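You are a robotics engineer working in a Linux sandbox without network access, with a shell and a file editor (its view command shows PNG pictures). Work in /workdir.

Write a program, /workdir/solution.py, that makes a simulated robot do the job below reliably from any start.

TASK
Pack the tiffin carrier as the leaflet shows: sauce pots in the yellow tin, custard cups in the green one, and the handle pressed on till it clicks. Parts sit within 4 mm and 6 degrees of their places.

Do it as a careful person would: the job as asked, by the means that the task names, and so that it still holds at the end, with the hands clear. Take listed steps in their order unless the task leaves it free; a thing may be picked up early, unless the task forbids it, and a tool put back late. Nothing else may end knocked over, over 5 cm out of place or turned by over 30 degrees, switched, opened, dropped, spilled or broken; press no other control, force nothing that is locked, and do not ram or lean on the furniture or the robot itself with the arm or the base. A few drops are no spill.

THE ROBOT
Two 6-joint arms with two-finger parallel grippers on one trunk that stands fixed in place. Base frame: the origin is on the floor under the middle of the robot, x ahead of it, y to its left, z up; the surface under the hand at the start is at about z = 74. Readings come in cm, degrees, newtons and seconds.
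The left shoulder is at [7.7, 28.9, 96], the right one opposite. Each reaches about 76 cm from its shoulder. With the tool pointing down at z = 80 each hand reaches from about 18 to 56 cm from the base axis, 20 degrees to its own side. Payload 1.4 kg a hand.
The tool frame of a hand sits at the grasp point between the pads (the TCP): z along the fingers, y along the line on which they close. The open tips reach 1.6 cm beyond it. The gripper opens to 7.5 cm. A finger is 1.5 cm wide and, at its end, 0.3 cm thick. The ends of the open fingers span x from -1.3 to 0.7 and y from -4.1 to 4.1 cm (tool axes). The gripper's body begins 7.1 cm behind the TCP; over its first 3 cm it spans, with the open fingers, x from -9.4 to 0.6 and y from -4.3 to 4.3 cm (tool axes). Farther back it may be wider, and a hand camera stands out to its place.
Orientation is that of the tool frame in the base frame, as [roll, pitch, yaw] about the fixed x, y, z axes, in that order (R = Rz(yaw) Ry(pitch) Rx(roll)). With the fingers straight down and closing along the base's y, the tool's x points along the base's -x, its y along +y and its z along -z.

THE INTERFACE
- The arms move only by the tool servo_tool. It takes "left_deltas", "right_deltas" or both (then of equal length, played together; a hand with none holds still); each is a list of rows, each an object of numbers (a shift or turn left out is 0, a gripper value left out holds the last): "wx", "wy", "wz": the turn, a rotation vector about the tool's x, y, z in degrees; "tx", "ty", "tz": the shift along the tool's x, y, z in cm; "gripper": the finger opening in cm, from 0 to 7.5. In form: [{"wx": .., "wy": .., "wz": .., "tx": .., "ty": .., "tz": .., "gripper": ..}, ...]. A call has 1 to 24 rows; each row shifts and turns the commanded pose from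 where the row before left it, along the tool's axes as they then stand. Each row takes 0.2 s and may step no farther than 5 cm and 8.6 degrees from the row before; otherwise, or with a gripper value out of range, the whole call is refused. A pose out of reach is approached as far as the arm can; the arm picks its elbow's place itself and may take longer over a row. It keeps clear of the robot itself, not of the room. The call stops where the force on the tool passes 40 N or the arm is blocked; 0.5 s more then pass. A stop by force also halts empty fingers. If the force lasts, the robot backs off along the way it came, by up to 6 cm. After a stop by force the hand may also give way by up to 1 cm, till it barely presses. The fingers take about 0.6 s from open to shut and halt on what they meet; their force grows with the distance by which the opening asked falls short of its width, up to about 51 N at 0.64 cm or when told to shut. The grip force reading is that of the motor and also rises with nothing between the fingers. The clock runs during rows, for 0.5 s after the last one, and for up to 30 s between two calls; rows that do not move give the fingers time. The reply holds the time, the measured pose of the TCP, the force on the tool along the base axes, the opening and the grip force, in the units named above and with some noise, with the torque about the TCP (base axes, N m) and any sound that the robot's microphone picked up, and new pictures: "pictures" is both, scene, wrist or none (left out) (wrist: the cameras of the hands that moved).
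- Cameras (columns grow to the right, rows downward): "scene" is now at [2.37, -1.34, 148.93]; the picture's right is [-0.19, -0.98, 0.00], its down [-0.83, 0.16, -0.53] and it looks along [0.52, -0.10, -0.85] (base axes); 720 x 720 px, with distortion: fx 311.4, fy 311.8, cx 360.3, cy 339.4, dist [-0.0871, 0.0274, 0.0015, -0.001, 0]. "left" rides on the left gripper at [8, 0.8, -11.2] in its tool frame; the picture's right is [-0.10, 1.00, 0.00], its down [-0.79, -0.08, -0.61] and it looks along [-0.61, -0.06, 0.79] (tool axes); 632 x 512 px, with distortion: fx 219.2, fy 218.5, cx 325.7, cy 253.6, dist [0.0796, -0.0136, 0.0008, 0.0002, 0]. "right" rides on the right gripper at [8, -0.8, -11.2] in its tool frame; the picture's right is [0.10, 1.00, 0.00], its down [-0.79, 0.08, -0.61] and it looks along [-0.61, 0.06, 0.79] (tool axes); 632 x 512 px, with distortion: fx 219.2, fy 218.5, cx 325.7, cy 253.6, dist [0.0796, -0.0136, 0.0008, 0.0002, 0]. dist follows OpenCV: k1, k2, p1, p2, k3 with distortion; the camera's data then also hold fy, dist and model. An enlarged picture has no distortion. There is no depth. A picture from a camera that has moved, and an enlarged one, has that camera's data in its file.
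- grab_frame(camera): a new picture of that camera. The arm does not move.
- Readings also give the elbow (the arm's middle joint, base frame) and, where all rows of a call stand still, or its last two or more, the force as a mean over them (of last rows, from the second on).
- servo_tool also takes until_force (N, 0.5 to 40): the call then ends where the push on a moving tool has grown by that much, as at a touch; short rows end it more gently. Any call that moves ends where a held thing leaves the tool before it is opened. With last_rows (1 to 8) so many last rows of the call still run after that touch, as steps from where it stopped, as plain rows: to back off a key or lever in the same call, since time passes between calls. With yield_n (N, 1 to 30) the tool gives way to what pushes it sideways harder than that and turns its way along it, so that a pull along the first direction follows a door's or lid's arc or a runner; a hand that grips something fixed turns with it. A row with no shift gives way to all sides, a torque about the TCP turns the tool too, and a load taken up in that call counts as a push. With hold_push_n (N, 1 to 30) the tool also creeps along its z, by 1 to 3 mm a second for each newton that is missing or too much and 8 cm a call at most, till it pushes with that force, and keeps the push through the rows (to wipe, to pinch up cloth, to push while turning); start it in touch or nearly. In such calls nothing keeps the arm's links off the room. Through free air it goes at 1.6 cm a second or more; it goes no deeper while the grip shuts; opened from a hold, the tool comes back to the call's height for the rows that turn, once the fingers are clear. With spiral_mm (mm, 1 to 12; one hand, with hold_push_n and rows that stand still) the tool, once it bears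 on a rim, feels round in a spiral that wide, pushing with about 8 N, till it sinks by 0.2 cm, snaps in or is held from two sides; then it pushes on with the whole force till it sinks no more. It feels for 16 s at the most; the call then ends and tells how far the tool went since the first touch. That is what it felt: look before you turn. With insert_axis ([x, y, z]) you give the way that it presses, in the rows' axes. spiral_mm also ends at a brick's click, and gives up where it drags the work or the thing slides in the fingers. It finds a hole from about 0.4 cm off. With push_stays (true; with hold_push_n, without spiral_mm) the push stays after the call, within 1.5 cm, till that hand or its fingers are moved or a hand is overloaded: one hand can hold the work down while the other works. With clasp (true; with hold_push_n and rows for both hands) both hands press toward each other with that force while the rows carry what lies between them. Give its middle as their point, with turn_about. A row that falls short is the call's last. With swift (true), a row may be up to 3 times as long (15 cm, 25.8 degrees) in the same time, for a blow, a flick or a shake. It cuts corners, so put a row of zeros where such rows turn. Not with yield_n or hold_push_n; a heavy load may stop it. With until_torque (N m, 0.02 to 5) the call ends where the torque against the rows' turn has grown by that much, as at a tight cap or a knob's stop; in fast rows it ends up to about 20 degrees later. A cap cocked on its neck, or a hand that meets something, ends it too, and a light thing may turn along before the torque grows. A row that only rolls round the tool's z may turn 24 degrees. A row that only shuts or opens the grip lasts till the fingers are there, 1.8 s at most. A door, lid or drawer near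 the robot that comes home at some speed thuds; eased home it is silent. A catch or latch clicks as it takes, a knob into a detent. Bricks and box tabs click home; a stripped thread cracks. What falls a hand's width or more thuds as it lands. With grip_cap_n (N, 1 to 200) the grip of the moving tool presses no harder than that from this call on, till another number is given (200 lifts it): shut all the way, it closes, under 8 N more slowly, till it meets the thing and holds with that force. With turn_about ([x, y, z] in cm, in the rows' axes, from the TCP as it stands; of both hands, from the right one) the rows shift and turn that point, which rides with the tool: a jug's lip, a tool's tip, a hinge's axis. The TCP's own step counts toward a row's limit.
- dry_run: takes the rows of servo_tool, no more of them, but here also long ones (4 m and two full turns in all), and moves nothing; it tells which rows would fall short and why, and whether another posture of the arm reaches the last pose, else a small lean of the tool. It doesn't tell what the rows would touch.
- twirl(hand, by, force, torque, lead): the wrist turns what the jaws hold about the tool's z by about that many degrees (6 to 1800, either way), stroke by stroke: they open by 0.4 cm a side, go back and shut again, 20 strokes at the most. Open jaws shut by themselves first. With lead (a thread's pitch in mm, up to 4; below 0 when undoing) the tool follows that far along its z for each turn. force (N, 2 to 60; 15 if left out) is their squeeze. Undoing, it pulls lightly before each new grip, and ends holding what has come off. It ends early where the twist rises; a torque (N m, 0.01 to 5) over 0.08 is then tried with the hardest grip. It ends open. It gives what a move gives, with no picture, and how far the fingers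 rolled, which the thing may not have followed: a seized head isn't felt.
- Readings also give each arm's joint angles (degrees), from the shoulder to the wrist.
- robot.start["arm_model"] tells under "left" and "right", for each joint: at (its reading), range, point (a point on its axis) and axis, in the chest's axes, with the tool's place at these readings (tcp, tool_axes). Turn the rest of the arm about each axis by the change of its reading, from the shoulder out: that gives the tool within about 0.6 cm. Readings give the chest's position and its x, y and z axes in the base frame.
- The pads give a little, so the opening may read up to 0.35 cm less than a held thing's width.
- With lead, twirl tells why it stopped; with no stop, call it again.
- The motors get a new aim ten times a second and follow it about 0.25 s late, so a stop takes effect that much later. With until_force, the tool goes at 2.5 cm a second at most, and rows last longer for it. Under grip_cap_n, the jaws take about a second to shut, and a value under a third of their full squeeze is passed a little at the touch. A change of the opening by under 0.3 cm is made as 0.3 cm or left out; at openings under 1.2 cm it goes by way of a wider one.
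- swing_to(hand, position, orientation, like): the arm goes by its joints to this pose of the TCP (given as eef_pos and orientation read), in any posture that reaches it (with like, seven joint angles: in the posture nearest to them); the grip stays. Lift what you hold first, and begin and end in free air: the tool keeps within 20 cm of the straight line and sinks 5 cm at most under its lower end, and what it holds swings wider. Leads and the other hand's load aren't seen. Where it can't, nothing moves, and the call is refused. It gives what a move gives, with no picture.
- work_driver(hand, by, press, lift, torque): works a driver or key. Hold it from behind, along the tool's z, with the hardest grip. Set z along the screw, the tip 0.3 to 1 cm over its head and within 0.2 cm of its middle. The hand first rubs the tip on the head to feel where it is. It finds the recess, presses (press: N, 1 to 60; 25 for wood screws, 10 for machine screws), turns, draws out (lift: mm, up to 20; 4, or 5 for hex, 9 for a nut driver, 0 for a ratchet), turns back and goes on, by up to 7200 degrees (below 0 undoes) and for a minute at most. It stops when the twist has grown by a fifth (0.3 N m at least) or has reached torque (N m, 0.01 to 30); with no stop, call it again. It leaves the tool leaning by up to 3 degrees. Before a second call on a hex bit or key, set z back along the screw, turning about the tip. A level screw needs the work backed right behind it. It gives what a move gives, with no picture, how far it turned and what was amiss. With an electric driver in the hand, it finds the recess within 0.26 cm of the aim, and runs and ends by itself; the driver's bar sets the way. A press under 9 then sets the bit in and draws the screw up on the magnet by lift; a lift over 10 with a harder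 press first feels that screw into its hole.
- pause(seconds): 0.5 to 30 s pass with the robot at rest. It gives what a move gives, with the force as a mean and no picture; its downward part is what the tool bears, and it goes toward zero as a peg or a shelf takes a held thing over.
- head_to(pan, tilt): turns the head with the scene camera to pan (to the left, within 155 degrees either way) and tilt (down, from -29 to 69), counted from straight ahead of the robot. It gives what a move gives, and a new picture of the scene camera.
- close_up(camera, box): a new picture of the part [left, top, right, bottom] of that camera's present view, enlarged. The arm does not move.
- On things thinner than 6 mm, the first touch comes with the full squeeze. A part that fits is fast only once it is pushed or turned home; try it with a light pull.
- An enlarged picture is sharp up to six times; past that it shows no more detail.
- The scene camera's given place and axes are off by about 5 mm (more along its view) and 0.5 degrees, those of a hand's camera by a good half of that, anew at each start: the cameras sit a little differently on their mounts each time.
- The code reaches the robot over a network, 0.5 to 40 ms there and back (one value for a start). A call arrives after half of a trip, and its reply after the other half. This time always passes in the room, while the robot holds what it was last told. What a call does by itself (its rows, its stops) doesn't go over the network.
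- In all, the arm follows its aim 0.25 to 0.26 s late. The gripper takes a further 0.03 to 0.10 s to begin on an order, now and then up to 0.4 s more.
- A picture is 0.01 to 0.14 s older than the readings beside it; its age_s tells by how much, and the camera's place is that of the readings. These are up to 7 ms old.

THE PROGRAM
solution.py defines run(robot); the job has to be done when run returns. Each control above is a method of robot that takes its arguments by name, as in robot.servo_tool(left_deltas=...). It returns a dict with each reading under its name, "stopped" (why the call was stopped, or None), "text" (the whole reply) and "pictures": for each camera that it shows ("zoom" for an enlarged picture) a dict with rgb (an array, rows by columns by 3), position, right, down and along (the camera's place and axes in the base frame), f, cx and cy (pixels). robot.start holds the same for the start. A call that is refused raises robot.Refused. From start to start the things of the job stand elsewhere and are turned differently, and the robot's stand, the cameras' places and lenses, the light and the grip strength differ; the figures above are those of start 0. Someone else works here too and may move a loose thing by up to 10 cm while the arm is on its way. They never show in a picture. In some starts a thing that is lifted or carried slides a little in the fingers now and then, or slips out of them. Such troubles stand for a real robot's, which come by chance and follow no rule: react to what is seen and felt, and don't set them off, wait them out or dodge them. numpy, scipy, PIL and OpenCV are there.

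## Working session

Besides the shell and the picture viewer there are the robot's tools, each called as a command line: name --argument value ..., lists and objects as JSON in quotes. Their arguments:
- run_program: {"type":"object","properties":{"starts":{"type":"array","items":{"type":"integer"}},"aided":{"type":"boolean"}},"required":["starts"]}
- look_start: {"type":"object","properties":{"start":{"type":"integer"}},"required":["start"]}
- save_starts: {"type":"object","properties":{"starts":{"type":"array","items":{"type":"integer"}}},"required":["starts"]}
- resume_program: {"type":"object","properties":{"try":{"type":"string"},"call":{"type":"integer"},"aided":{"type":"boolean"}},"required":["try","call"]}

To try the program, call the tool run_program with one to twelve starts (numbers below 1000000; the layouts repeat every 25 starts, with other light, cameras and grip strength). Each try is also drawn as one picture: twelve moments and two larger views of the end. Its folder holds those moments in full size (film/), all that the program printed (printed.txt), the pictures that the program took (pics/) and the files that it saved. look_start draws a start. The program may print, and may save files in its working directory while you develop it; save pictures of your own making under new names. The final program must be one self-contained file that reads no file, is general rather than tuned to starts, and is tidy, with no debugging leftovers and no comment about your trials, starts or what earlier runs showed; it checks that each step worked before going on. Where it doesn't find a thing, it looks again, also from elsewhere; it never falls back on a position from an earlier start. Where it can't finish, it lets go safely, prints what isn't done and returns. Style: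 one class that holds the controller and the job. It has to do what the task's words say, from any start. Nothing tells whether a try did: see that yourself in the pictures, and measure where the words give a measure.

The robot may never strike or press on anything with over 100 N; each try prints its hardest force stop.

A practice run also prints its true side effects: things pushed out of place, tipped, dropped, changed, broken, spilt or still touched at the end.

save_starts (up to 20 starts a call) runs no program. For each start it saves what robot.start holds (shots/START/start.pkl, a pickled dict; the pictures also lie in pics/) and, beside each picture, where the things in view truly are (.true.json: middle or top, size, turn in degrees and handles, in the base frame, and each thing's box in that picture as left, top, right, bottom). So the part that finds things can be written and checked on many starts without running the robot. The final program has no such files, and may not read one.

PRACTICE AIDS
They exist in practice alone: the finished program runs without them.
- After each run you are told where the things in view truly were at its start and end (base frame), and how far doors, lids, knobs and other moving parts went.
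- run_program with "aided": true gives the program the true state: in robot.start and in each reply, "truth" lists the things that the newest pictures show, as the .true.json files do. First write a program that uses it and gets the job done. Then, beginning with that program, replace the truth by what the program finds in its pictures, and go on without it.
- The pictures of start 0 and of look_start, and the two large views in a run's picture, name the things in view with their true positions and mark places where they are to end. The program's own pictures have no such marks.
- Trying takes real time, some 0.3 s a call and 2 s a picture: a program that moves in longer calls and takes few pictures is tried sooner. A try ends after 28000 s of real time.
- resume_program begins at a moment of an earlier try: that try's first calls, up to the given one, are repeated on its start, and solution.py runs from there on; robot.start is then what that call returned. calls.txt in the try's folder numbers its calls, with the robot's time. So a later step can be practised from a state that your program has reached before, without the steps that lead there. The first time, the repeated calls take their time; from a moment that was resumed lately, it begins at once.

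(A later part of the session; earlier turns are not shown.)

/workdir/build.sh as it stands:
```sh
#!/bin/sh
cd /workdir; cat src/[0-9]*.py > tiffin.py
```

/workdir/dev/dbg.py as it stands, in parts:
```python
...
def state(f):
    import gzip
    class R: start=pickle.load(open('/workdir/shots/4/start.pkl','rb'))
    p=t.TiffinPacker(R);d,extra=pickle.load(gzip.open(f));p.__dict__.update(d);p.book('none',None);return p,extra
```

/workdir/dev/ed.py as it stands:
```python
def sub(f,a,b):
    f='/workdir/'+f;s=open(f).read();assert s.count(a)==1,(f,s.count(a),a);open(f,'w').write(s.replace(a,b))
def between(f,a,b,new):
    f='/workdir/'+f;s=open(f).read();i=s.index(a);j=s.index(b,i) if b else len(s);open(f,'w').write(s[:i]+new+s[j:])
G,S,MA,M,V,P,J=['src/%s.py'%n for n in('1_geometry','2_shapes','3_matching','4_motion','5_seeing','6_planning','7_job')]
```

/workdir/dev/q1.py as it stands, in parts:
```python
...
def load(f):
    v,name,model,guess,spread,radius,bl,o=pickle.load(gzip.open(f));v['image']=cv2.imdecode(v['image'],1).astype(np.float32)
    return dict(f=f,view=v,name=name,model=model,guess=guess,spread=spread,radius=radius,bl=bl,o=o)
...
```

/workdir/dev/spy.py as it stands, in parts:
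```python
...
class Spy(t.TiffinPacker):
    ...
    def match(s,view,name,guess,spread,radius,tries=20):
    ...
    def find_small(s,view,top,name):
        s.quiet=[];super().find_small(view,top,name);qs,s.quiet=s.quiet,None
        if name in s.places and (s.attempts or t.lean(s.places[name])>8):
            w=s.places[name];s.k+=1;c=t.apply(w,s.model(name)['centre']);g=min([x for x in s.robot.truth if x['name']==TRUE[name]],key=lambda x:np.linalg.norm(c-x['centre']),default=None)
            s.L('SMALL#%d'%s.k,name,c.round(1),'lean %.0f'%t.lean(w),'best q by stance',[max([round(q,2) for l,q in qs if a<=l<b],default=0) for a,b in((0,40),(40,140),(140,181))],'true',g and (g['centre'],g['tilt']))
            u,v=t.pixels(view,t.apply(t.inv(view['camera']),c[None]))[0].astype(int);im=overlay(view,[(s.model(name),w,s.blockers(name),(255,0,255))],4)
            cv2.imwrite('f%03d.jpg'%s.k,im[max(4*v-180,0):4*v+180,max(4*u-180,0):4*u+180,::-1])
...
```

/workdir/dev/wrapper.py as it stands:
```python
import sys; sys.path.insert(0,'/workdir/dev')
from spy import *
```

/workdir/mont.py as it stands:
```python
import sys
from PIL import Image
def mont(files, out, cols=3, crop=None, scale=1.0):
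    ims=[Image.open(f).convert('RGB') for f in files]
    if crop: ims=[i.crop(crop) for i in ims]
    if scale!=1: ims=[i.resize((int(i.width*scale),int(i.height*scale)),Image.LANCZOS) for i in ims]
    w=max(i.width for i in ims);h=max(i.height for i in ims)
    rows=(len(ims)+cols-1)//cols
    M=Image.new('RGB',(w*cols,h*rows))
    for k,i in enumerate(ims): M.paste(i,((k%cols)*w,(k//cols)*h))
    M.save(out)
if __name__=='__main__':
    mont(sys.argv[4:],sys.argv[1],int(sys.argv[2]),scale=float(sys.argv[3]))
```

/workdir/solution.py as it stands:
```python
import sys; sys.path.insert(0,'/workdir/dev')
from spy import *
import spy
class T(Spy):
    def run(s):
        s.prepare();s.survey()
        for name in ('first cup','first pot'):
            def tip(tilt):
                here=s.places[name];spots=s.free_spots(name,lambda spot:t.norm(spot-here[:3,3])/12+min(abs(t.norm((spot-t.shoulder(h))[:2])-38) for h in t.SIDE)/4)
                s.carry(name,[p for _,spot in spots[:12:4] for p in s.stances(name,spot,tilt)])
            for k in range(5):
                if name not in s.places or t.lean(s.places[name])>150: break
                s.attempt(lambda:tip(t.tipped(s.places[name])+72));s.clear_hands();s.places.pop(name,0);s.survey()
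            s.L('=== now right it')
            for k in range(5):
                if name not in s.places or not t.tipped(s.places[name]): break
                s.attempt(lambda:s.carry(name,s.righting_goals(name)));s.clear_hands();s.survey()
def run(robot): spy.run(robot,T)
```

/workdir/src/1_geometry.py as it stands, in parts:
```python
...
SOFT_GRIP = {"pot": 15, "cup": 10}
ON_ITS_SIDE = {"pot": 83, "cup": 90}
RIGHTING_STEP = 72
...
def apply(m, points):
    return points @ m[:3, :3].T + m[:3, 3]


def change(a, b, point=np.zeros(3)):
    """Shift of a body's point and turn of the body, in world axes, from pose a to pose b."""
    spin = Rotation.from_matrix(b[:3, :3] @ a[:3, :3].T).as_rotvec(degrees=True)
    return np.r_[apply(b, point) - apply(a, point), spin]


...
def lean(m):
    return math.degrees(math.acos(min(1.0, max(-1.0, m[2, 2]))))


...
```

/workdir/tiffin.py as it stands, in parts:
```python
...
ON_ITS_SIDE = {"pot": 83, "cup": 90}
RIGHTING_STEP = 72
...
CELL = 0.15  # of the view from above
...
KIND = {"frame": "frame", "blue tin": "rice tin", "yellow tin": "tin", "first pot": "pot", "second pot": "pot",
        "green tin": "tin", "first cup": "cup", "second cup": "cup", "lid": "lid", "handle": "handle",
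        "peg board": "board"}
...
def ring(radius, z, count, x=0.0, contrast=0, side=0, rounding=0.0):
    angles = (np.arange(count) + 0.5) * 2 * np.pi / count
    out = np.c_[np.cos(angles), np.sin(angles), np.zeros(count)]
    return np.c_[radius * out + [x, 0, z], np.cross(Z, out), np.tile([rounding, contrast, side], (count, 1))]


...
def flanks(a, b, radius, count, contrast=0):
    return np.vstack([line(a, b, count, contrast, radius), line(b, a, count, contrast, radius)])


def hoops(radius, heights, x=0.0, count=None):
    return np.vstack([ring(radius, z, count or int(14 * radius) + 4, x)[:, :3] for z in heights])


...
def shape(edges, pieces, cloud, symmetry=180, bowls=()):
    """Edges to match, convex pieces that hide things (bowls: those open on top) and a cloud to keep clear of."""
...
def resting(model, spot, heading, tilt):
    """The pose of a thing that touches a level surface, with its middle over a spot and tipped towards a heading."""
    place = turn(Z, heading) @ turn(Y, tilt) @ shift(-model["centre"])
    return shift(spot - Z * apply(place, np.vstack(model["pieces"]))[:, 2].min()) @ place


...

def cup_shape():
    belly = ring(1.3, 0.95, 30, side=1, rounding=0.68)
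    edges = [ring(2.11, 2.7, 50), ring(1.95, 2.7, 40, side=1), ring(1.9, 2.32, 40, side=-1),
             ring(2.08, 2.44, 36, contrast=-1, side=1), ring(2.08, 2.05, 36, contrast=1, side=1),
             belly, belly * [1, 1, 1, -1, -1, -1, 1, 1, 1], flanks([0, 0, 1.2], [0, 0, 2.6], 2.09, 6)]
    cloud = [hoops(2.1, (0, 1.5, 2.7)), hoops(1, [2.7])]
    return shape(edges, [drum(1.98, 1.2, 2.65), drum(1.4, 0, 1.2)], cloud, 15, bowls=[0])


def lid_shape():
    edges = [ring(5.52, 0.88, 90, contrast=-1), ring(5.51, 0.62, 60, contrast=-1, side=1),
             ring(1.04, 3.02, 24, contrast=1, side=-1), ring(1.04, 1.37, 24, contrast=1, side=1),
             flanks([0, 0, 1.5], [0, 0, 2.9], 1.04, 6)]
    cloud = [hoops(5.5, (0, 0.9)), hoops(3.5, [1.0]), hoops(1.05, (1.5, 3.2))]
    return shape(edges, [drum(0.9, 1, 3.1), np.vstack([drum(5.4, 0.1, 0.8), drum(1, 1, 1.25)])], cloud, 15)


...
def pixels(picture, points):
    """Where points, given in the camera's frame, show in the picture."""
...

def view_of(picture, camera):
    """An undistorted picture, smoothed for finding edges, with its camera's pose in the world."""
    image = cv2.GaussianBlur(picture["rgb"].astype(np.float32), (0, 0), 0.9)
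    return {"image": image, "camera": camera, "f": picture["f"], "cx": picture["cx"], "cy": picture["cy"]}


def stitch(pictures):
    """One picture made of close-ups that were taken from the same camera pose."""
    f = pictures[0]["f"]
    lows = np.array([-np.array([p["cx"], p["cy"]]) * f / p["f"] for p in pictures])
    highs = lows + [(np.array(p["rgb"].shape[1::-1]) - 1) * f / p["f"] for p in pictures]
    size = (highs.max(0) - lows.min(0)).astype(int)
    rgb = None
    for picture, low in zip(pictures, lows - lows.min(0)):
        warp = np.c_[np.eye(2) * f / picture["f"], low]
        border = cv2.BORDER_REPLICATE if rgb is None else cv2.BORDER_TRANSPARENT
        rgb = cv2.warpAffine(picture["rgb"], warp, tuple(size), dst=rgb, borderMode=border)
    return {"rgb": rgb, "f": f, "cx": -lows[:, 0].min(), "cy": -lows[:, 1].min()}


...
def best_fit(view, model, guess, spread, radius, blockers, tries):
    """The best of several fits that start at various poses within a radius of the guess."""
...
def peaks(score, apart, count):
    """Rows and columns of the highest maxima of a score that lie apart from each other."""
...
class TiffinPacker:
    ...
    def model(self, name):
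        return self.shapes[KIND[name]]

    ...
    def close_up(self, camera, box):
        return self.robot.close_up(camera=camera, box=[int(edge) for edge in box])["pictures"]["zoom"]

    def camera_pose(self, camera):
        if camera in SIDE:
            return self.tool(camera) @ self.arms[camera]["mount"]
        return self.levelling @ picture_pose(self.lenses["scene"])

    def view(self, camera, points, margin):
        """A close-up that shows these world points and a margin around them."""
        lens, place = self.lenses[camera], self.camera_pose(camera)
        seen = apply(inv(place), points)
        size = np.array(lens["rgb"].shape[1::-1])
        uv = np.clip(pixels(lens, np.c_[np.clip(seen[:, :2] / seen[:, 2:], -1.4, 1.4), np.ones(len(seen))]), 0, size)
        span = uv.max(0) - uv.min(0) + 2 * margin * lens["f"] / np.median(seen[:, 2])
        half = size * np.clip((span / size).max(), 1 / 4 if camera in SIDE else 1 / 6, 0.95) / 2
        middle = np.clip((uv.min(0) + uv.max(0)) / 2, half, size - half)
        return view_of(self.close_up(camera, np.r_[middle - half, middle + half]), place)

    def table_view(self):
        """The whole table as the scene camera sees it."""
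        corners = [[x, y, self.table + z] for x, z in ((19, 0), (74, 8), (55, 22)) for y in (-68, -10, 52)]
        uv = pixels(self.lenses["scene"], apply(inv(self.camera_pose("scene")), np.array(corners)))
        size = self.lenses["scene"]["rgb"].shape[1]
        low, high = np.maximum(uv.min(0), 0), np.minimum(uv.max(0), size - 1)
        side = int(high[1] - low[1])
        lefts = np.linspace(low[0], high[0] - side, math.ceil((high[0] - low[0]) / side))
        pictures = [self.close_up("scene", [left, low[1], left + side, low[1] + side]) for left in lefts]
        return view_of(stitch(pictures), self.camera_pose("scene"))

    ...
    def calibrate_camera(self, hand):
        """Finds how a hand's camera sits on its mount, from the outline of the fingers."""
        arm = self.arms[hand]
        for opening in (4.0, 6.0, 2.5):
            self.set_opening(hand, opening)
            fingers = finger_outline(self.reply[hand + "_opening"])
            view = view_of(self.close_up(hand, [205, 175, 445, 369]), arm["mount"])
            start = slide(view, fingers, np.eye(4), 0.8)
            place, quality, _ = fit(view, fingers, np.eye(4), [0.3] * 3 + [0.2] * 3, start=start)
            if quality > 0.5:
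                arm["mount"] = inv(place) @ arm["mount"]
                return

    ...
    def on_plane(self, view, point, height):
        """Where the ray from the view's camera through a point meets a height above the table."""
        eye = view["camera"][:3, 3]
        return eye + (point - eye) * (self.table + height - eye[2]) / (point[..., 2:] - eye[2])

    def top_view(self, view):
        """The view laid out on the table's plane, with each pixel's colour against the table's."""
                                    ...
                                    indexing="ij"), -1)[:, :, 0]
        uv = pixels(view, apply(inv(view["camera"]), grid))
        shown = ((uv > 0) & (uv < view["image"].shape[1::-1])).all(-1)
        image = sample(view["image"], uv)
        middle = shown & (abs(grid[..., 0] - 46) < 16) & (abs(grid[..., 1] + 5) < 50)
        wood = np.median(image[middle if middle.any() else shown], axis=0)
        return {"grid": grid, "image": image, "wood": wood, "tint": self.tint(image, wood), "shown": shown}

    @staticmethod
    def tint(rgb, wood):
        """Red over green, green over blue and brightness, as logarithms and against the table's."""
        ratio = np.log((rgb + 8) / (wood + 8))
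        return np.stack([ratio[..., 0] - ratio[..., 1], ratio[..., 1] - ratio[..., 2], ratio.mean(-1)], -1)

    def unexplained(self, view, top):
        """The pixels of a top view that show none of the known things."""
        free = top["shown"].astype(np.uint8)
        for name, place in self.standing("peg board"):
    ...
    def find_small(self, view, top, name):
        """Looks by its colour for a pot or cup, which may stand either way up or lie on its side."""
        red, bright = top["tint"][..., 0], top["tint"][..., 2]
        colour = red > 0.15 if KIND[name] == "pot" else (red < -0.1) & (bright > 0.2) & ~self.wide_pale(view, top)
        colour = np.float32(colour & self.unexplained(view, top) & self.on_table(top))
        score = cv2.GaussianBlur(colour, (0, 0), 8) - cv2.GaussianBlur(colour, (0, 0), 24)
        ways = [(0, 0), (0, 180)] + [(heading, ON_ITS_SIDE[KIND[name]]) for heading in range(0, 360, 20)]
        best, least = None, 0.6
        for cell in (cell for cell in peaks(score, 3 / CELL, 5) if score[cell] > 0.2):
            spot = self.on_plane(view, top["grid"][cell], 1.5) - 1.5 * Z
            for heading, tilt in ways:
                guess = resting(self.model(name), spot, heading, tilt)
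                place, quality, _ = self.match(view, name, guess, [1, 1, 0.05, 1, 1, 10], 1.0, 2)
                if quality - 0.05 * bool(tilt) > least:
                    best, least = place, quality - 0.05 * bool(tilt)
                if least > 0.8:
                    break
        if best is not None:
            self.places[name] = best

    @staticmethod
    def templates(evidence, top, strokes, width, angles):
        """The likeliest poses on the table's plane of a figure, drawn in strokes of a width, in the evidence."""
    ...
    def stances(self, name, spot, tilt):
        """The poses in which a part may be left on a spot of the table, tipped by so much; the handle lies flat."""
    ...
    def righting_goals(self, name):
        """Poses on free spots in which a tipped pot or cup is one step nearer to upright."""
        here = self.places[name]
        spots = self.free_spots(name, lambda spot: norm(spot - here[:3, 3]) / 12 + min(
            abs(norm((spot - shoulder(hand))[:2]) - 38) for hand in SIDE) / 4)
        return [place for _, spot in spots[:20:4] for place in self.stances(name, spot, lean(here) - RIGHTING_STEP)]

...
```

View /tmp/m.png

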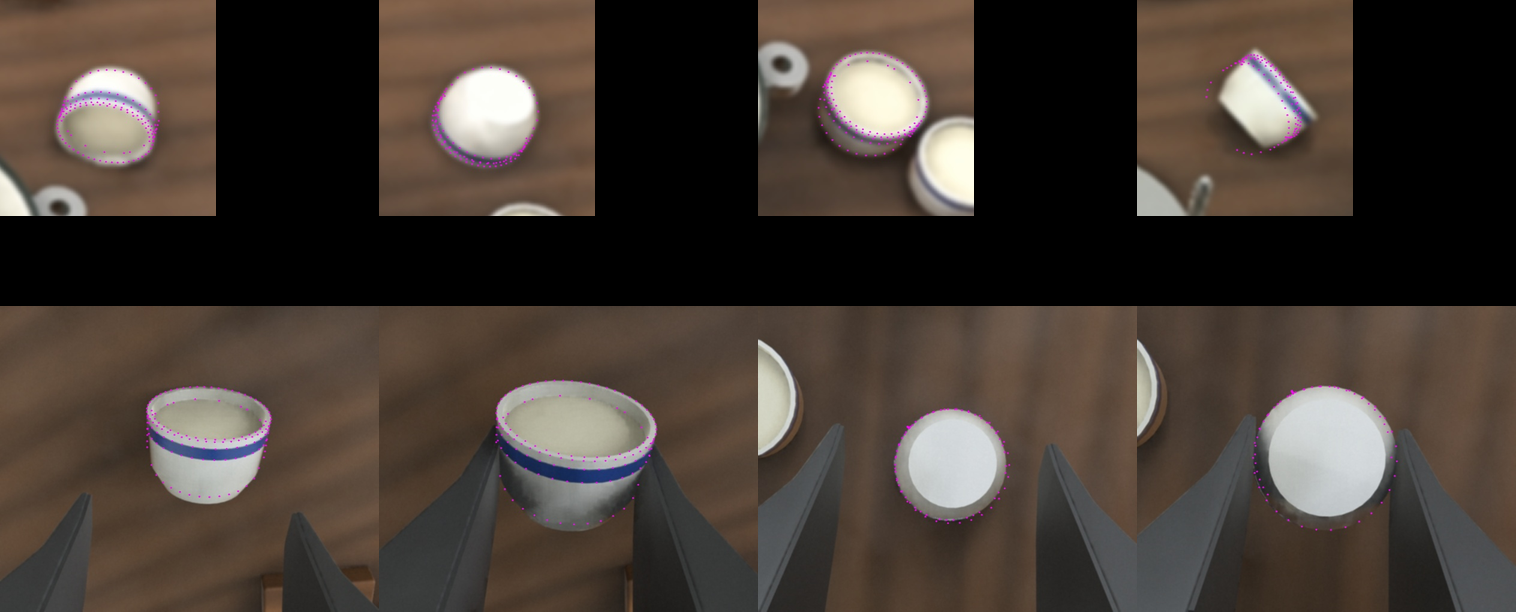

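```bash
cd /workdir; cat > /tmp/e7.py <<'EOF'
import sys; sys.path.insert(0,'/workdir/dev')
from ed import *
between(S,'def cup_shape','def lid_shape','''def cup_shape():
    belly = ring(1.3, 0.95, 30, side=1, rounding=0.66)
    edges = [ring(2.11, 2.7, 50), ring(1.95, 2.7, 40, side=1), ring(1.9, 2.32, 40, side=-1),
             ring(2.08, 2.44, 36, contrast=-1, side=1), ring(2.08, 2.05, 36, contrast=1, side=1), ring(1.46, 0, 30),
             belly, belly * [1, 1, 1, -1, -1, -1, 1, 1, 1], flanks([0, 0, 1.2], [0, 0, 2.6], 2.06, 6)]
    foot, knee, rim = (hoops(radius, [z], count=16) for radius, z in ((1.42, 0.03), (1.9, 0.9), (2.0, 2.65)))
    cloud = [hoops(2.1, (0, 1.5, 2.7)), hoops(1, [2.7])]
    return shape(edges, [np.vstack([knee, rim]), np.vstack([foot, knee])], cloud, 15, bowls=[0])


''')
sub(G,'ON_ITS_SIDE = {"pot": 83, "cup": 90}','ON_ITS_SIDE = {"pot": (82,), "cup": (61, 85)}')
sub(V,'''[(heading, ON_ITS_SIDE[KIND[name]]) for heading in range(0, 360, 20)]''','''list(itertools.product(range(0, 360, 20), ON_ITS_SIDE[KIND[name]]))''')
sub(P,'''        return [place for _, spot in spots[:20:4] for place in self.stances(name, spot, lean(here) - RIGHTING_STEP)]''','''        tilt = max(lean(here) - RIGHTING_STEP, 0)
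        return [place for _, spot in spots[:20:4] for place in self.stances(name, spot, tilt)]''')
EOF
python3 /tmp/e7.py; ./build.sh; cat > dev/q4.py <<'EOF'
from q1 import *
import collections;R=collections.defaultdict(list);m=cup_shape()
for f in sorted(glob.glob('runs/02[67]*/m*.pkz')):
    c=load(f)
    if 'cup' not in c['name'] or c['o'][1]<.45: continue
    cam='scene' if c['view']['camera'][2,3]>140 else 'hand'
    a=best_fit(c['view'],c['model'],c['guess'],c['spread'],c['radius'],c['bl'],6);b=best_fit(c['view'],m,c['guess'],c['spread'],c['radius'],c['bl'],6)
    R[cam].append((a[1],b[1],norm(change(a[0],b[0],m['centre'])[:3])))
for k,v in R.items(): print(k,len(v),np.mean(v,0),np.median(v,0))
EOF
python3 dev/q4.py;  python3 - <<'EOF'
import json,glob
for f in sorted(glob.glob('runs/028_start2[89]/pics/*zoom.json')):
    d=json.load(open(f))
    if d['position'][2]>140 and d['f']<1000 and d['cx']>400: print(f[14:16],f[-13:-10],end='; ')
EOF
ls runs/028_start2[89]/s*.pkz
```

```text
hand 7 [0.58 0.6  0.08] [0.6  0.59 0.03]
scene 6 [0.41 0.42 0.4 ] [0.41 0.43 0.26]
28 005; 28 012; 28 044; 28 085; 28 111; 28 140; 28 167; 28 191; 29 005; 29 012; 29 044; 29 073; 29 099; 29 115; 29 151; 29 168; 29 193; 29 215; 29 241; 29 265; 29 280; runs/028_start28/s011_first_cup.pkz
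runs/028_start28/s037_first_pot.pkz
runs/028_start28/s070_first_pot.pkz
runs/028_start28/s092_first_pot.pkz
runs/028_start28/s117_first_pot.pkz
runs/028_start28/s141_first_pot.pkz
runs/028_start29/s011_first_cup.pkz
runs/028_start29/s037_first_cup.pkz
runs/028_start29/s061_first_cup.pkz
runs/028_start29/s083_first_cup.pkz
runs/028_start29/s094_trouble.pkz
runs/028_start29/s097_first_pot.pkz
runs/028_start29/s129_first_pot.pkz
runs/028_start29/s141_trouble.pkz
runs/028_start29/s144_first_pot.pkz
runs/028_start29/s167_first_pot.pkz
runs/028_start29/s187_first_pot.pkz
runs/028_start29/s211_first_pot.pkz
runs/028_start29/s233_first_pot.pkz
runs/028_start29/s244_trouble.pkz
```

```bash
cd /workdir; cat > /tmp/d3.py <<'EOF'
import sys; sys.path.insert(0,'/workdir/dev')
from d3 import *
for d,st,ns in (('runs/028_start28','s070_first_pot',(12,44,85,111,167,191)),('runs/028_start29','s097_first_pot',(12,44,73,99,115))):
  for n in ns:
    p,_=state(d+'/%s.pkz'%st);v=tv(d,(n,n+1),p);top=p.top_view(v)
    for k in ('first cup','second cup'): p.places.pop(k,0)
    om=p.match
    for k in ('first cup','second cup'):
        qs=[]
        def m(*a): o=om(*a);qs.append((lean(o[0]),float(o[1])));return o
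        p.match=m;p.find_small(v,top,k);w=p.places.get(k)
        print(d[-2:],n,k,None if w is None else (w[:2,3].round(1).tolist(),round(lean(w))),[max([round(q,2) for l,q in qs if a<=l<b],default=0) for a,b in((0,40),(40,73),(73,140),(140,181))],end=' | ')
    print()
EOF
python3 /tmp/d3.py
```

```text
28 12 first cup ([67.1, -58.4], 0) [0.8, 0.65, 0.74, 0.58] | 28 12 second cup ([42.0, -59.3], 1) [0.77, 0.56, 0.74, 0.48] | 
28 44 first cup ([44.8, -27.4], 60) [0.79, 0.99, 0.74, 0.47] | 28 44 second cup ([42.0, -59.3], 1) [0.79, 0.57, 0.74, 0.47] | 
28 85 first cup ([44.8, -27.4], 60) [0.79, 0.99, 0.72, 0.47] | 28 85 second cup ([42.0, -59.3], 1) [0.79, 0.56, 0.72, 0.47] | 
28 111 first cup ([44.8, -27.4], 60) [0.79, 0.99, 0.72, 0.47] | 28 111 second cup ([42.0, -59.3], 1) [0.79, 0.55, 0.72, 0.47] | 
28 167 first cup ([44.8, -27.4], 60) [0.78, 0.99, 0.72, 0.47] | 28 167 second cup ([42.0, -59.3], 1) [0.78, 0.55, 0.72, 0.47] | 
28 191 first cup ([44.8, -27.4], 60) [0.78, 0.99, 0.72, 0.48] | 28 191 second cup ([42.0, -59.3], 1) [0.78, 0.56, 0.72, 0.48] | 
29 12 first cup ([34.6, -50.8], 1) [0.77, 0.63, 0.69, 0.55] | 29 12 second cup ([32.9, -42.6], 1) [0.74, 0.6, 0.57, 0.55] | 
29 44 first cup ([44.9, -41.8], 85) [0.75, 0.59, 0.87, 0.55] | 29 44 second cup ([32.9, -42.6], 1) [0.75, 0.59, 0.55, 0.54] | 
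29 73 first cup ([32.9, -42.6], 1) [0.75, 0.59, 0.7, 0.56] | 29 73 second cup ([45.2, -46.6], 85) [0.4, 0.51, 0.7, 0.48] | 
29 99 first cup ([32.9, -42.6], 1) [0.75, 0.64, 0.55, 0.77] | 29 99 second cup ([40.4, -44.3], 180) [0.46, 0.54, 0.53, 0.77] | 
29 115 first cup ([32.9, -42.6], 1) [0.76, 0.59, 0.57, 0.51] | 29 115 second cup ([36.7, -40.0], 0) [0.76, 0.59, 0.57, 0.48] | 
```

```bash
cd /workdir; cat > /tmp/e8.py <<'EOF'
import sys; sys.path.insert(0,'/workdir/dev')
from ed import *
between(V,'        best, least = None, 0.6\n','    @staticmethod\n    def templates','''        for cell in (cell for cell in peaks(score, 3 / CELL, 5) if score[cell] > 0.2):
            spot = self.on_plane(view, top["grid"][cell], 1.5) - 1.5 * Z
            near, least = self.view(view["name"], spot + hoops(3, (0, 3)), 1.5), 0.58
            for heading, tilt in ways:
                guess = resting(self.model(name), spot, heading, tilt)
                place, quality, _ = self.match(near, name, guess, [1, 1, 0.05, 1, 1, 10], 1.0, 2 if tilt else 8)
                if quality - 0.05 * bool(tilt) > least:
                    self.places[name], least = place, quality - 0.05 * bool(tilt)
                if least > 0.8:
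                    break
            if name in self.places:
                return

''')
sub(V,'''        return view_of(self.close_up(camera, np.r_[middle - half, middle + half]), place)''','''        return view_of(self.close_up(camera, np.r_[middle - half, middle + half]), camera, place)''')
sub(V,'view_of(stitch(pictures), self.camera_pose("scene"))','view_of(stitch(pictures), "scene", self.camera_pose("scene"))')
sub(V,'view_of(self.close_up(hand, [205, 175, 445, 369]), arm["mount"])','view_of(self.close_up(hand, [205, 175, 445, 369]), hand, arm["mount"])')
between(MA,'def view_of(','def stitch','''def view_of(picture, name, camera):
    """An undistorted picture, smoothed for finding edges, with its camera's name and pose in the world."""
    image = cv2.GaussianBlur(picture["rgb"].astype(np.float32), (0, 0), 0.9)
    return {"image": image, "name": name, "camera": camera, **{key: picture[key] for key in ("f", "cx", "cy")}}


''')
sub('dev/spy.py','''            u,v=t.pixels(view,t.apply(t.inv(view['camera']),c[None]))''','''            u,v=t.pixels(view,t.apply(t.inv(view['camera']),c[None]))''')
sub('dev/spy.py',"if name in s.places and (s.attempts or t.lean(s.places[name])>8):","if name in s.places:")
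sub('dev/d3.py',"for n in nums]),p.camera_pose","for n in nums]),'scene',p.camera_pose")
EOF
python3 /tmp/e8.py; ./build.sh; cp solution.py dev/tiptest.py; cp dev/wrapper.py solution.py
```

```text
(no output)
```

run_program --starts '[4,29,54,62,56,33]' --aided true

```text
start 4: the program ran to its end; ended at 681 s after 559 calls; force stops 0; side effects: none; picture: runs/029_start4/film.png
truly, at the start (base frame, cm): carrier frame middle [46.9, -10.3, 82.8], turned -89.0 degrees; blue tin middle [37.0, 9.6, 76.5], turned 168.0 degrees; yellow tin middle [31.2, -10.1, 76.5], turned 78.0 degrees; green tin middle [39.0, -29.0, 76.5], turned -90.0 degrees; sauce pot middle [54.9, 8.6, 75.4], turned -6.0 degrees; sauce pot middle [51.4, 20.6, 75.4], turned -91.0 degrees; custard cup middle [33.6, -42.6, 75.3], turned 132.0 degrees; custard cup middle [35.3, -50.8, 75.3], turned -77.0 degrees; cream lid middle [62.8, -10.5, 75.6], turned -23.0 degrees; carrier handle middle [61.2, -37.5, 75.7], turned -45.0 degrees; peg board middle [60.8, -43.3, 75.1], turned -114.0 degrees
truly, at the end (base frame, cm): carrier frame middle [45.8, -10.1, 82.8], turned -63.0 degrees; blue tin middle [45.8, -10.2, 77.3], turned 117.0 degrees; yellow tin middle [45.8, -10.1, 81.8], turned 118.0 degrees; green tin middle [45.7, -10.0, 86.3], turned -62.0 degrees; sauce pot middle [47.0, -12.5, 81.4], turned 51.0 degrees; cream lid middle [45.7, -9.9, 89.7], turned -26.0 degrees; carrier handle middle [45.8, -10.1, 93.2], turned 117.0 degrees
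The tiffin carrier is packed.
packed 9

start 29: the program ran to its end; ended at 1384 s after 1248 calls; force stops 0; side effects: none; picture: runs/029_start29/film.png
truly, at the start (base frame, cm): carrier frame middle [46.9, -10.3, 82.8], turned -89.0 degrees; blue tin middle [37.0, 9.6, 76.5], turned 168.0 degrees; yellow tin middle [31.2, -10.1, 76.5], turned 78.0 degrees; green tin middle [39.0, -29.0, 76.5], turned -90.0 degrees; sauce pot middle [54.9, 8.6, 75.4], turned -6.0 degrees; sauce pot middle [51.4, 20.6, 75.4], turned -91.0 degrees; custard cup middle [33.6, -42.6, 75.3], turned 132.0 degrees; custard cup middle [35.3, -50.8, 75.3], turned -77.0 degrees; cream lid middle [62.8, -10.5, 75.6], turned -23.0 degrees; carrier handle middle [61.2, -37.5, 75.7], turned -45.0 degrees
truly, at the end (base frame, cm): carrier frame middle [46.9, -10.7, 82.8], turned -67.0 degrees; blue tin middle [47.0, -10.7, 77.3], turned 113.0 degrees; yellow tin middle [47.0, -10.7, 81.8], turned 113.0 degrees; green tin middle [47.0, -10.6, 86.3], turned -67.0 degrees; sauce pot middle [46.4, -8.4, 81.4], turned -146.0 degrees; cream lid middle [47.2, -10.6, 89.7], turned -25.0 degrees; carrier handle middle [35.3, -21.3, 74.9], turned -43.0 degrees
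Not done: handle
packed 8

start 54: the program ran to its end; ended at 703 s after 610 calls; force stops 0; side effects: none; picture: runs/029_start54/film.png
truly, at the start (base frame, cm): carrier frame middle [46.9, -10.3, 82.8], turned -89.0 degrees; blue tin middle [37.0, 9.6, 76.5], turned 168.0 degrees; yellow tin middle [31.2, -10.1, 76.5], turned 78.0 degrees; green tin middle [39.0, -29.0, 76.5], turned -90.0 degrees; sauce pot middle [54.9, 8.6, 75.4], turned -6.0 degrees; sauce pot middle [51.4, 20.6, 75.4], turned -91.0 degrees; custard cup middle [33.6, -42.6, 75.3], turned 132.0 degrees; custard cup middle [35.3, -50.8, 75.3], turned -77.0 degrees; cream lid middle [62.8, -10.5, 75.6], turned -23.0 degrees; carrier handle middle [61.2, -37.5, 75.7], turned -45.0 degrees; peg board middle [60.8, -43.3, 75.1], turned -114.0 degrees
truly, at the end (base frame, cm): carrier frame middle [45.0, -10.7, 82.8], turned -64.0 degrees; blue tin middle [45.0, -10.9, 77.3], turned 116.0 degrees; yellow tin middle [45.0, -10.9, 81.8], turned 115.0 degrees; green tin middle [45.1, -10.8, 86.3], turned -65.0 degrees; sauce pot middle [46.1, -13.3, 81.4], turned 50.0 degrees; cream lid middle [45.2, -10.9, 89.7], turned -28.0 degrees; carrier handle middle [45.0, -10.7, 93.2], turned 116.0 degrees
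The tiffin carrier is packed.
packed 9

start 62: the program ran to its end; ended at 656 s after 541 calls; force stops 0; side effects: none; picture: runs/029_start62/film.png
truly, at the start (base frame, cm): carrier frame middle [44.8, -3.4, 82.8], turned -158.0 degrees; blue tin middle [37.7, 31.6, 76.5], turned -72.0 degrees; yellow tin middle [36.6, 13.8, 76.5], turned 179.0 degrees; green tin middle [44.2, -41.5, 76.5], turned -91.0 degrees; sauce pot middle [56.5, 14.6, 75.4], turned -168.0 degrees; sauce pot middle [64.2, 34.1, 75.4], turned 143.0 degrees; custard cup middle [51.9, -18.7, 75.3], turned -154.0 degrees; custard cup middle [35.5, -21.0, 75.3], turned -153.0 degrees; cream lid middle [63.1, -17.5, 75.6], turned 174.0 degrees; carrier handle middle [63.2, -42.1, 75.9], turned -142.0 degrees
truly, at the end (base frame, cm): carrier frame middle [42.5, -6.0, 82.8], turned 124.0 degrees; blue tin middle [42.6, -6.1, 77.3], turned -56.0 degrees; yellow tin middle [42.7, -6.0, 81.8], turned -56.0 degrees; green tin middle [42.7, -6.0, 86.3], turned -56.0 degrees; sauce pot middle [41.2, -3.8, 81.4], turned 62.0 degrees; custard cup middle [44.2, -8.2, 85.8], turned 60.0 degrees; custard cup middle [41.3, -3.9, 85.8], turned 152.0 degrees; cream lid middle [42.7, -6.1, 89.7], turned -167.0 degrees; carrier handle middle [42.5, -6.0, 93.2], turned 124.0 degrees
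The tiffin carrier is packed.
packed 9

start 56: the program ran to its end; ended at 712 s after 576 calls; force stops 0; side effects: none; picture: runs/029_start56/film.png
truly, at the start (base frame, cm): carrier frame middle [42.2, -13.6, 82.8], turned -8.0 degrees; blue tin middle [41.0, 1.5, 76.5], turned 0.0 degrees; yellow tin middle [46.6, 20.4, 76.5], turned 82.0 degrees; green tin middle [37.4, -38.0, 76.5], turned -45.0 degrees; sauce pot middle [35.2, 19.9, 75.4], turned -103.0 degrees; sauce pot middle [54.9, -0.1, 75.4], turned 14.0 degrees; custard cup middle [65.5, -54.3, 75.3], turned -115.0 degrees; custard cup middle [60.4, -28.2, 75.3], turned -12.0 degrees; cream lid middle [61.8, -14.3, 75.6], turned 127.0 degrees; carrier handle middle [42.9, -60.8, 74.9], turned -154.0 degrees; peg board middle [57.0, -46.0, 75.1], turned -90.0 degrees
truly, at the end (base frame, cm): carrier frame middle [47.2, -17.7, 82.8], turned -74.0 degrees; blue tin middle [47.4, -17.7, 77.3], turned -74.0 degrees; yellow tin middle [47.3, -17.7, 81.8], turned -74.0 degrees; green tin middle [47.2, -17.6, 86.3], turned -74.0 degrees; sauce pot middle [46.5, -15.2, 81.4], turned 108.0 degrees; sauce pot middle [48.1, -20.3, 81.4], turned 90.0 degrees; custard cup middle [48.0, -20.2, 85.8], turned 36.0 degrees; custard cup middle [46.5, -15.1, 85.8], turned 33.0 degrees; cream lid middle [47.1, -17.7, 89.7], turned 128.0 degrees; carrier handle middle [49.3, -19.2, 91.3], turned 98.0 degrees; peg board middle [57.0, -46.0, 75.1], turned -90.0 degrees; leaflet middle [83.3, -15.2, 87.3], turned -89.0 degrees
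                                          ~~~~~^^^^^^^^^^^^^^^^^^^^^^^^^^^^^^^^^^^
  File "/workdir/tiffin.py", line 498, in slide
    row, column = np.unravel_index(score.argmax(), score.shape)
                                   ~~~~~~~~~~~~^^
ValueError: attempt to get argmax of an empty sequence

packed 8

start 33: the program ran to its end; ended at 744 s after 607 calls; force stops 0; side effects: none; picture: runs/029_start33/film.png
truly, at the start (base frame, cm): carrier frame middle [37.1, -10.0, 82.8], turned -11.0 degrees; blue tin middle [40.0, 11.0, 76.5], turned -45.0 degrees; yellow tin middle [61.6, 14.6, 76.5], turned 58.0 degrees; green tin middle [41.3, -29.8, 76.5], turned 1.0 degrees; sauce pot middle [56.0, 33.1, 75.4], turned 138.0 degrees; sauce pot middle [42.1, 42.6, 75.4], turned -150.0 degrees; custard cup middle [54.9, -50.6, 75.3], turned 121.0 degrees; custard cup middle [33.1, -57.2, 75.3], turned -53.0 degrees; cream lid middle [59.0, -6.6, 75.6], turned 73.0 degrees; carrier handle middle [58.3, -36.9, 76.1], turned -59.0 degrees; peg board middle [59.5, -32.8, 75.1], turned -57.0 degrees
truly, at the end (base frame, cm): carrier frame middle [41.8, -7.7, 82.8], turned -60.0 degrees; blue tin middle [41.9, -7.7, 77.3], turned -60.0 degrees; yellow tin middle [41.9, -7.8, 81.8], turned -60.0 degrees; green tin middle [41.9, -7.8, 86.3], turned 120.0 degrees; sauce pot middle [40.6, -5.3, 81.4], turned -27.0 degrees; sauce pot middle [43.2, -10.2, 81.4], turned 151.0 degrees; cream lid middle [42.1, -7.8, 89.7], turned 73.0 degrees; carrier handle middle [41.8, -7.7, 93.2], turned 120.0 degrees
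The tiffin carrier is packed.
packed 9
```

```bash
cd /workdir; ./sm 029 22 | cut -c1-130
```

```text
== runs/029_start29 24 plans 1248  1384s Not done: handle
225   257s NOT PACKED first pot [-2.36 -0.2   5.99] lean 0.7 true [([-2.24, -0.02, 7.4], 0)]
511   584s TROUBLE the handle lies too askew in the fingers to be put in its place
522   600s TROUBLE no grasp brings the handle to its place
602   678s TROUBLE the handle does not go onto the rods
775   836s TROUBLE the handle does not go onto the rods
964  1011s TROUBLE the handle does not go onto the rods
1037  1103s TROUBLE the handle is not in the carrier
1142  1195s TROUBLE the handle does not go onto the rods
1158  1225s TROUBLE the handle is not where it was
1175  1254s TROUBLE the fingers do not come to rest around the handle
1191  1283s TROUBLE the right arm was stopped: stopped in row 6 (right hand): the arm was blocked (forearm on something outside); 
1210  1314s TROUBLE the right arm was stopped: stopped in row 3 (right hand): the arm was blocked (forearm on something outside); 
1226  1342s TROUBLE the right arm was stopped: stopped in row 5 (right hand): the arm was blocked (forearm on something outside); 
1245  1373s TROUBLE the right arm was stopped: stopped in row 4 (right hand): the arm was blocked (forearm on something outside); 
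== runs/029_start33 15 plans 607   744s  The tiffin carrier is packed.
142   168s TROUBLE the right arm was stopped: stopped in row 6 (right hand): the held thing left the tool; the commanded pose is n
533   644s TROUBLE the right arm was stopped: stopped in row 6 (right hand): the held thing left the tool; the commanded pose is n
   TEXT heard: snap
== runs/029_start4 14 plans 559   681s  The tiffin carrier is packed.
232   277s TROUBLE the left arm was stopped: stopped in row 7 (left hand): the held thing left the tool; the commanded pose is now
365   448s TROUBLE the right arm was stopped: stopped in row 9 (right hand): the held thing left the tool; the commanded pose is n
   TEXT heard: snap
== runs/029_start54 13 plans 610   703s  The tiffin carrier is packed.
494   577s TROUBLE the handle is not where it was
   TEXT heard: snap
== runs/029_start56 15 plans  
 27    27s TROUBLE the frame is not where it was
519   642s TROUBLE no grasp brings the handle to its place
522   642s TROUBLE no grasp brings the handle to its place
571   703s TROUBLE the handle is not in the carrier
574   703s SEARCH handle
Traceback (most recent call last):
ValueError: attempt to get argmax of an empty sequence
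== runs/029_start62 12 plans 541   656s  The tiffin carrier is packed.
   TEXT heard: snap
```

```bash
cd /workdir; ./ctx 029_start56 540 572 | cut -c1-125 | tail -42
```

```text
540 678s travel right [46.1 -17.9 97.7] rest [0.1 0.2 -0.2 0.2 -0.1 0.4] q [9. -9. 150. -35. 86. 84.]
541 678s fit#227 scene frame q0.67 d [-0.02 0. 0. -0.06 -0.11 -0.13] [-0. -0.2 -0.4] -0
542 678s fit#228 hand handle q0.78 d [0.05 -0.05 0. -0.67 0.89 -0.68] 
543 678s fit#229 hand frame q0.64 d [-0.19 0.4 -0.06 0.66 0.4 0.18] 
543 678s fit#230 scene handle q0.81 d [-0.19 0.01 -0.13 0.15 -0.44 -0.29] [-0.1 -0.1 -0.7] 0
543 678s MISS [-0.05 0.56 -0. ] [0.23 0.63 -0.33] z 18.9
544 680s settle 1 from [0.07 0.43 -0.17 1.56 -0.18 1.26] to [-0.04 0.06 -0.12 0.86 -0.37 0.48]
545 680s fit#231 scene frame q0.66 d [-0.01 0.01 0. -0.06 -0.09 0.03] [-0. -0.2 -0.4] -0
546 680s fit#232 hand handle q0.73 d [-0.03 -0. 0.01 -0.09 -0.05 -0.17] 
547 680s fit#233 hand frame q0.64 d [0.18 -0.02 0.11 0.02 -0.92 -0.32] 
547 680s fit#234 scene handle q0.82 d [-0.13 -0.04 0.26 0.14 -0.7 -0.48] [-0.1 -0.3 -0.3] -0
547 680s MISS [-0.02 0.16 0.07] [0.08 0.18 -0.04] z 18.9
548 680s fit#235 scene frame q0.68 d [-0.01 0.01 0. -0.06 -0.09 0.01] [-0. -0.2 -0.4] -0
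549 680s fit#236 hand handle q0.73 d [-0.02 0. 0.01 -0.21 0.06 -0.28] 
550 680s fit#237 hand frame q0.64 d [0.04 -0.04 -0.05 0.09 -0.42 -0.33] 
550 680s fit#238 scene handle q0.77 d [-0.17 0.07 0.25 -0.09 -0.82 -0.41] [-0.1 -0.2 -0.3] -0
550 680s MISS [-0.02 0.14 -0.73] [0.07 0.16 -0.84] z 18.1
556 689s settle 6 from [-0.06 0.07 -0.81 0.77 -0.94 0.39] to [-0.12 -0.05 -0.04 1.05 -2. -0.24]
557 689s fit#239 scene frame q0.69 d [-0.02 0.01 0. -0.07 -0.1 -0.05] [-0. -0.2 -0.4] -0
559 689s fit#240 hand frame q0.63 d [0.05 -0.07 -0.07 0.05 -0.3 -0.01] 
559 689s fit#241 scene handle q0.86 d [-0.13 0.02 0.19 0.02 -0.87 -0.51] [-0. -0.1 -0.5] 1
559 689s MISS [0.09 0.01 0.02] [0.02 -0.01 -0.07] z 18.1
560 691s straight rest [0.04 0.11 -0.31 0.31 -0.05 0.19] open 1.86 grip 59.6
561 692s straight rest [-0.05 0.01 0.09 -0.07 -0.12 0.01] open 1.86 grip 59.4
562 692s fit#242 scene frame q0.64 d [-0.03 0.03 -0. -0.04 -0.07 -0.07] [-0. -0.2 -0.4] -0
564 692s fit#243 hand frame q0.60 d [0.03 -0.21 -0.06 0.13 -0.16 -0.32] 
564 692s fit#244 scene handle q0.79 d [-0.09 0.01 0.12 -0.21 -1.13 -0.21] [-0. -0.2 -0.5] 1
564 692s MISS [0.04 -0.03 0.08] [0. -0.04 0.03] z 16.5
566 696s straight rest [-0.05 0.05 -0.26 -0.08 0.6 -0.04] open 3.16 grip 0.0
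568 703s travel right [22. -44.8 106.5] rest [-0.2 0.1 0.4 -1.3 -0.6 -0.1] q [-45. -13. 94. 82. 89. -0.]
570 703s SURVEY missing [] table 73.57 frame [0. -0.2 1.9] -0
571 703s fit#245 scene frame q0.70 d [-0.06 -0.02 0. -0.05 -0.13 -0.15] [-0. -0.2 -0.4] -0
571 703s fit#246 scene handle q0.29 d [-1.07 1.2 -0.01 0.45 -3.88 0.9 ] [-3.1 2.5 1.5] 9
571 703s fit#247 scene handle q0.32 d [-0.22 0.93 -1.1 -1.16 -3.52 -0.02] [-2.3 2.2 0.4] 8
571 703s TROUBLE the handle is not in the carrier
```

```bash
cd /workdir; python3 mont.py /tmp/m.png 4 0.6 runs/029_start56/f{236,243,244,246}.jpg; ./ctx 029_start56 505 540 | grep -v "fit#" | cut -c1-135
```

```text
508 629s settle 6 from [-0.03 -0.27 -4.26 0.26 0.83 -0.2 ] to [-0.03 0.05 0.03 -0.32 -0.22 0.22]
511 629s MISS [-0.03 0.03 0.13] [-0.06 0.04 0.09] z 15.0
512 632s straight rest [0.15 -0.15 -0.01 -0.25 -0.12 -0.32] open 2.11 grip 35.2
514 635s straight rest [-0.15 -0.06 -0.11 -0.09 0.55 -0.03] open 4.1 grip 0.1
516 642s travel right [21.9 -44.8 106.7] rest [0. -0.1 -0.4 0.1 0.8 -0.3] q [-45. -14. 93. 82. 89. -0.]
518 642s SURVEY missing [] table 73.57 handle [-0.1 -0.2 -0.4] -1; frame [0. -0.2 -0.4] -0
519 642s PACKED lid [0.09 0.19 14.12] lean 0.1 true [([-0.03, -0.1, 15.7], 0)]
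519 642s TROUBLE no grasp brings the handle to its place
521 642s SURVEY missing [] table 73.57 handle [-0.1 -0.2 -0.4] -1; frame [0. -0.2 -0.4] -0
522 642s PACKED lid [0.09 0.19 14.12] lean 0.1 true [([-0.03, -0.1, 15.7], 0)]
522 642s TROUBLE no grasp brings the handle to its place
524 642s SURVEY missing [] table 73.57 handle [-0.1 -0.2 -0.4] -1; frame [0. -0.2 -0.4] -0
525 642s PACKED lid [0.09 0.19 14.12] lean 0.1 true [([-0.03, -0.1, 15.7], 0)]
525 642s PLAN handle right grasp [-0.2 -1. 5.1] lean 19 direct [47.3 -17.9 90. ] yaw 106 cost 3.3 2.5s
527 658s travel right [41.8 -59. 79.6] rest [0.6 -0.6 0.3 -0.4 -0.7 0.2] q [-32. 39. 97. 26. 99. -61.]
531 661s settle 3 from [0.66 -0.52 -1.56 -0.78 -0.41 0.56] to [-0.12 0.06 0.11 0.33 0.22 -0.05]
533 663s straight rest [0.16 -0.12 -0.05 -0.26 -0.17 0.38] open 3.21 grip 0.2
535 664s settle 1 from [0.15 -0.09 -0.46 -0.29 -0.12 0.34] to [0.14 -0.05 -0.04 -0.3 -0.33 -0.06]
537 668s straight rest [0.09 -0.2 0.41 -0.6 -0.56 0.01] open 1.89 grip 59.9
540 678s travel right [46.1 -17.9 97.7] rest [0.1 0.2 -0.2 0.2 -0.1 0.4] q [9. -9. 150. -35. 86. 84.]
```

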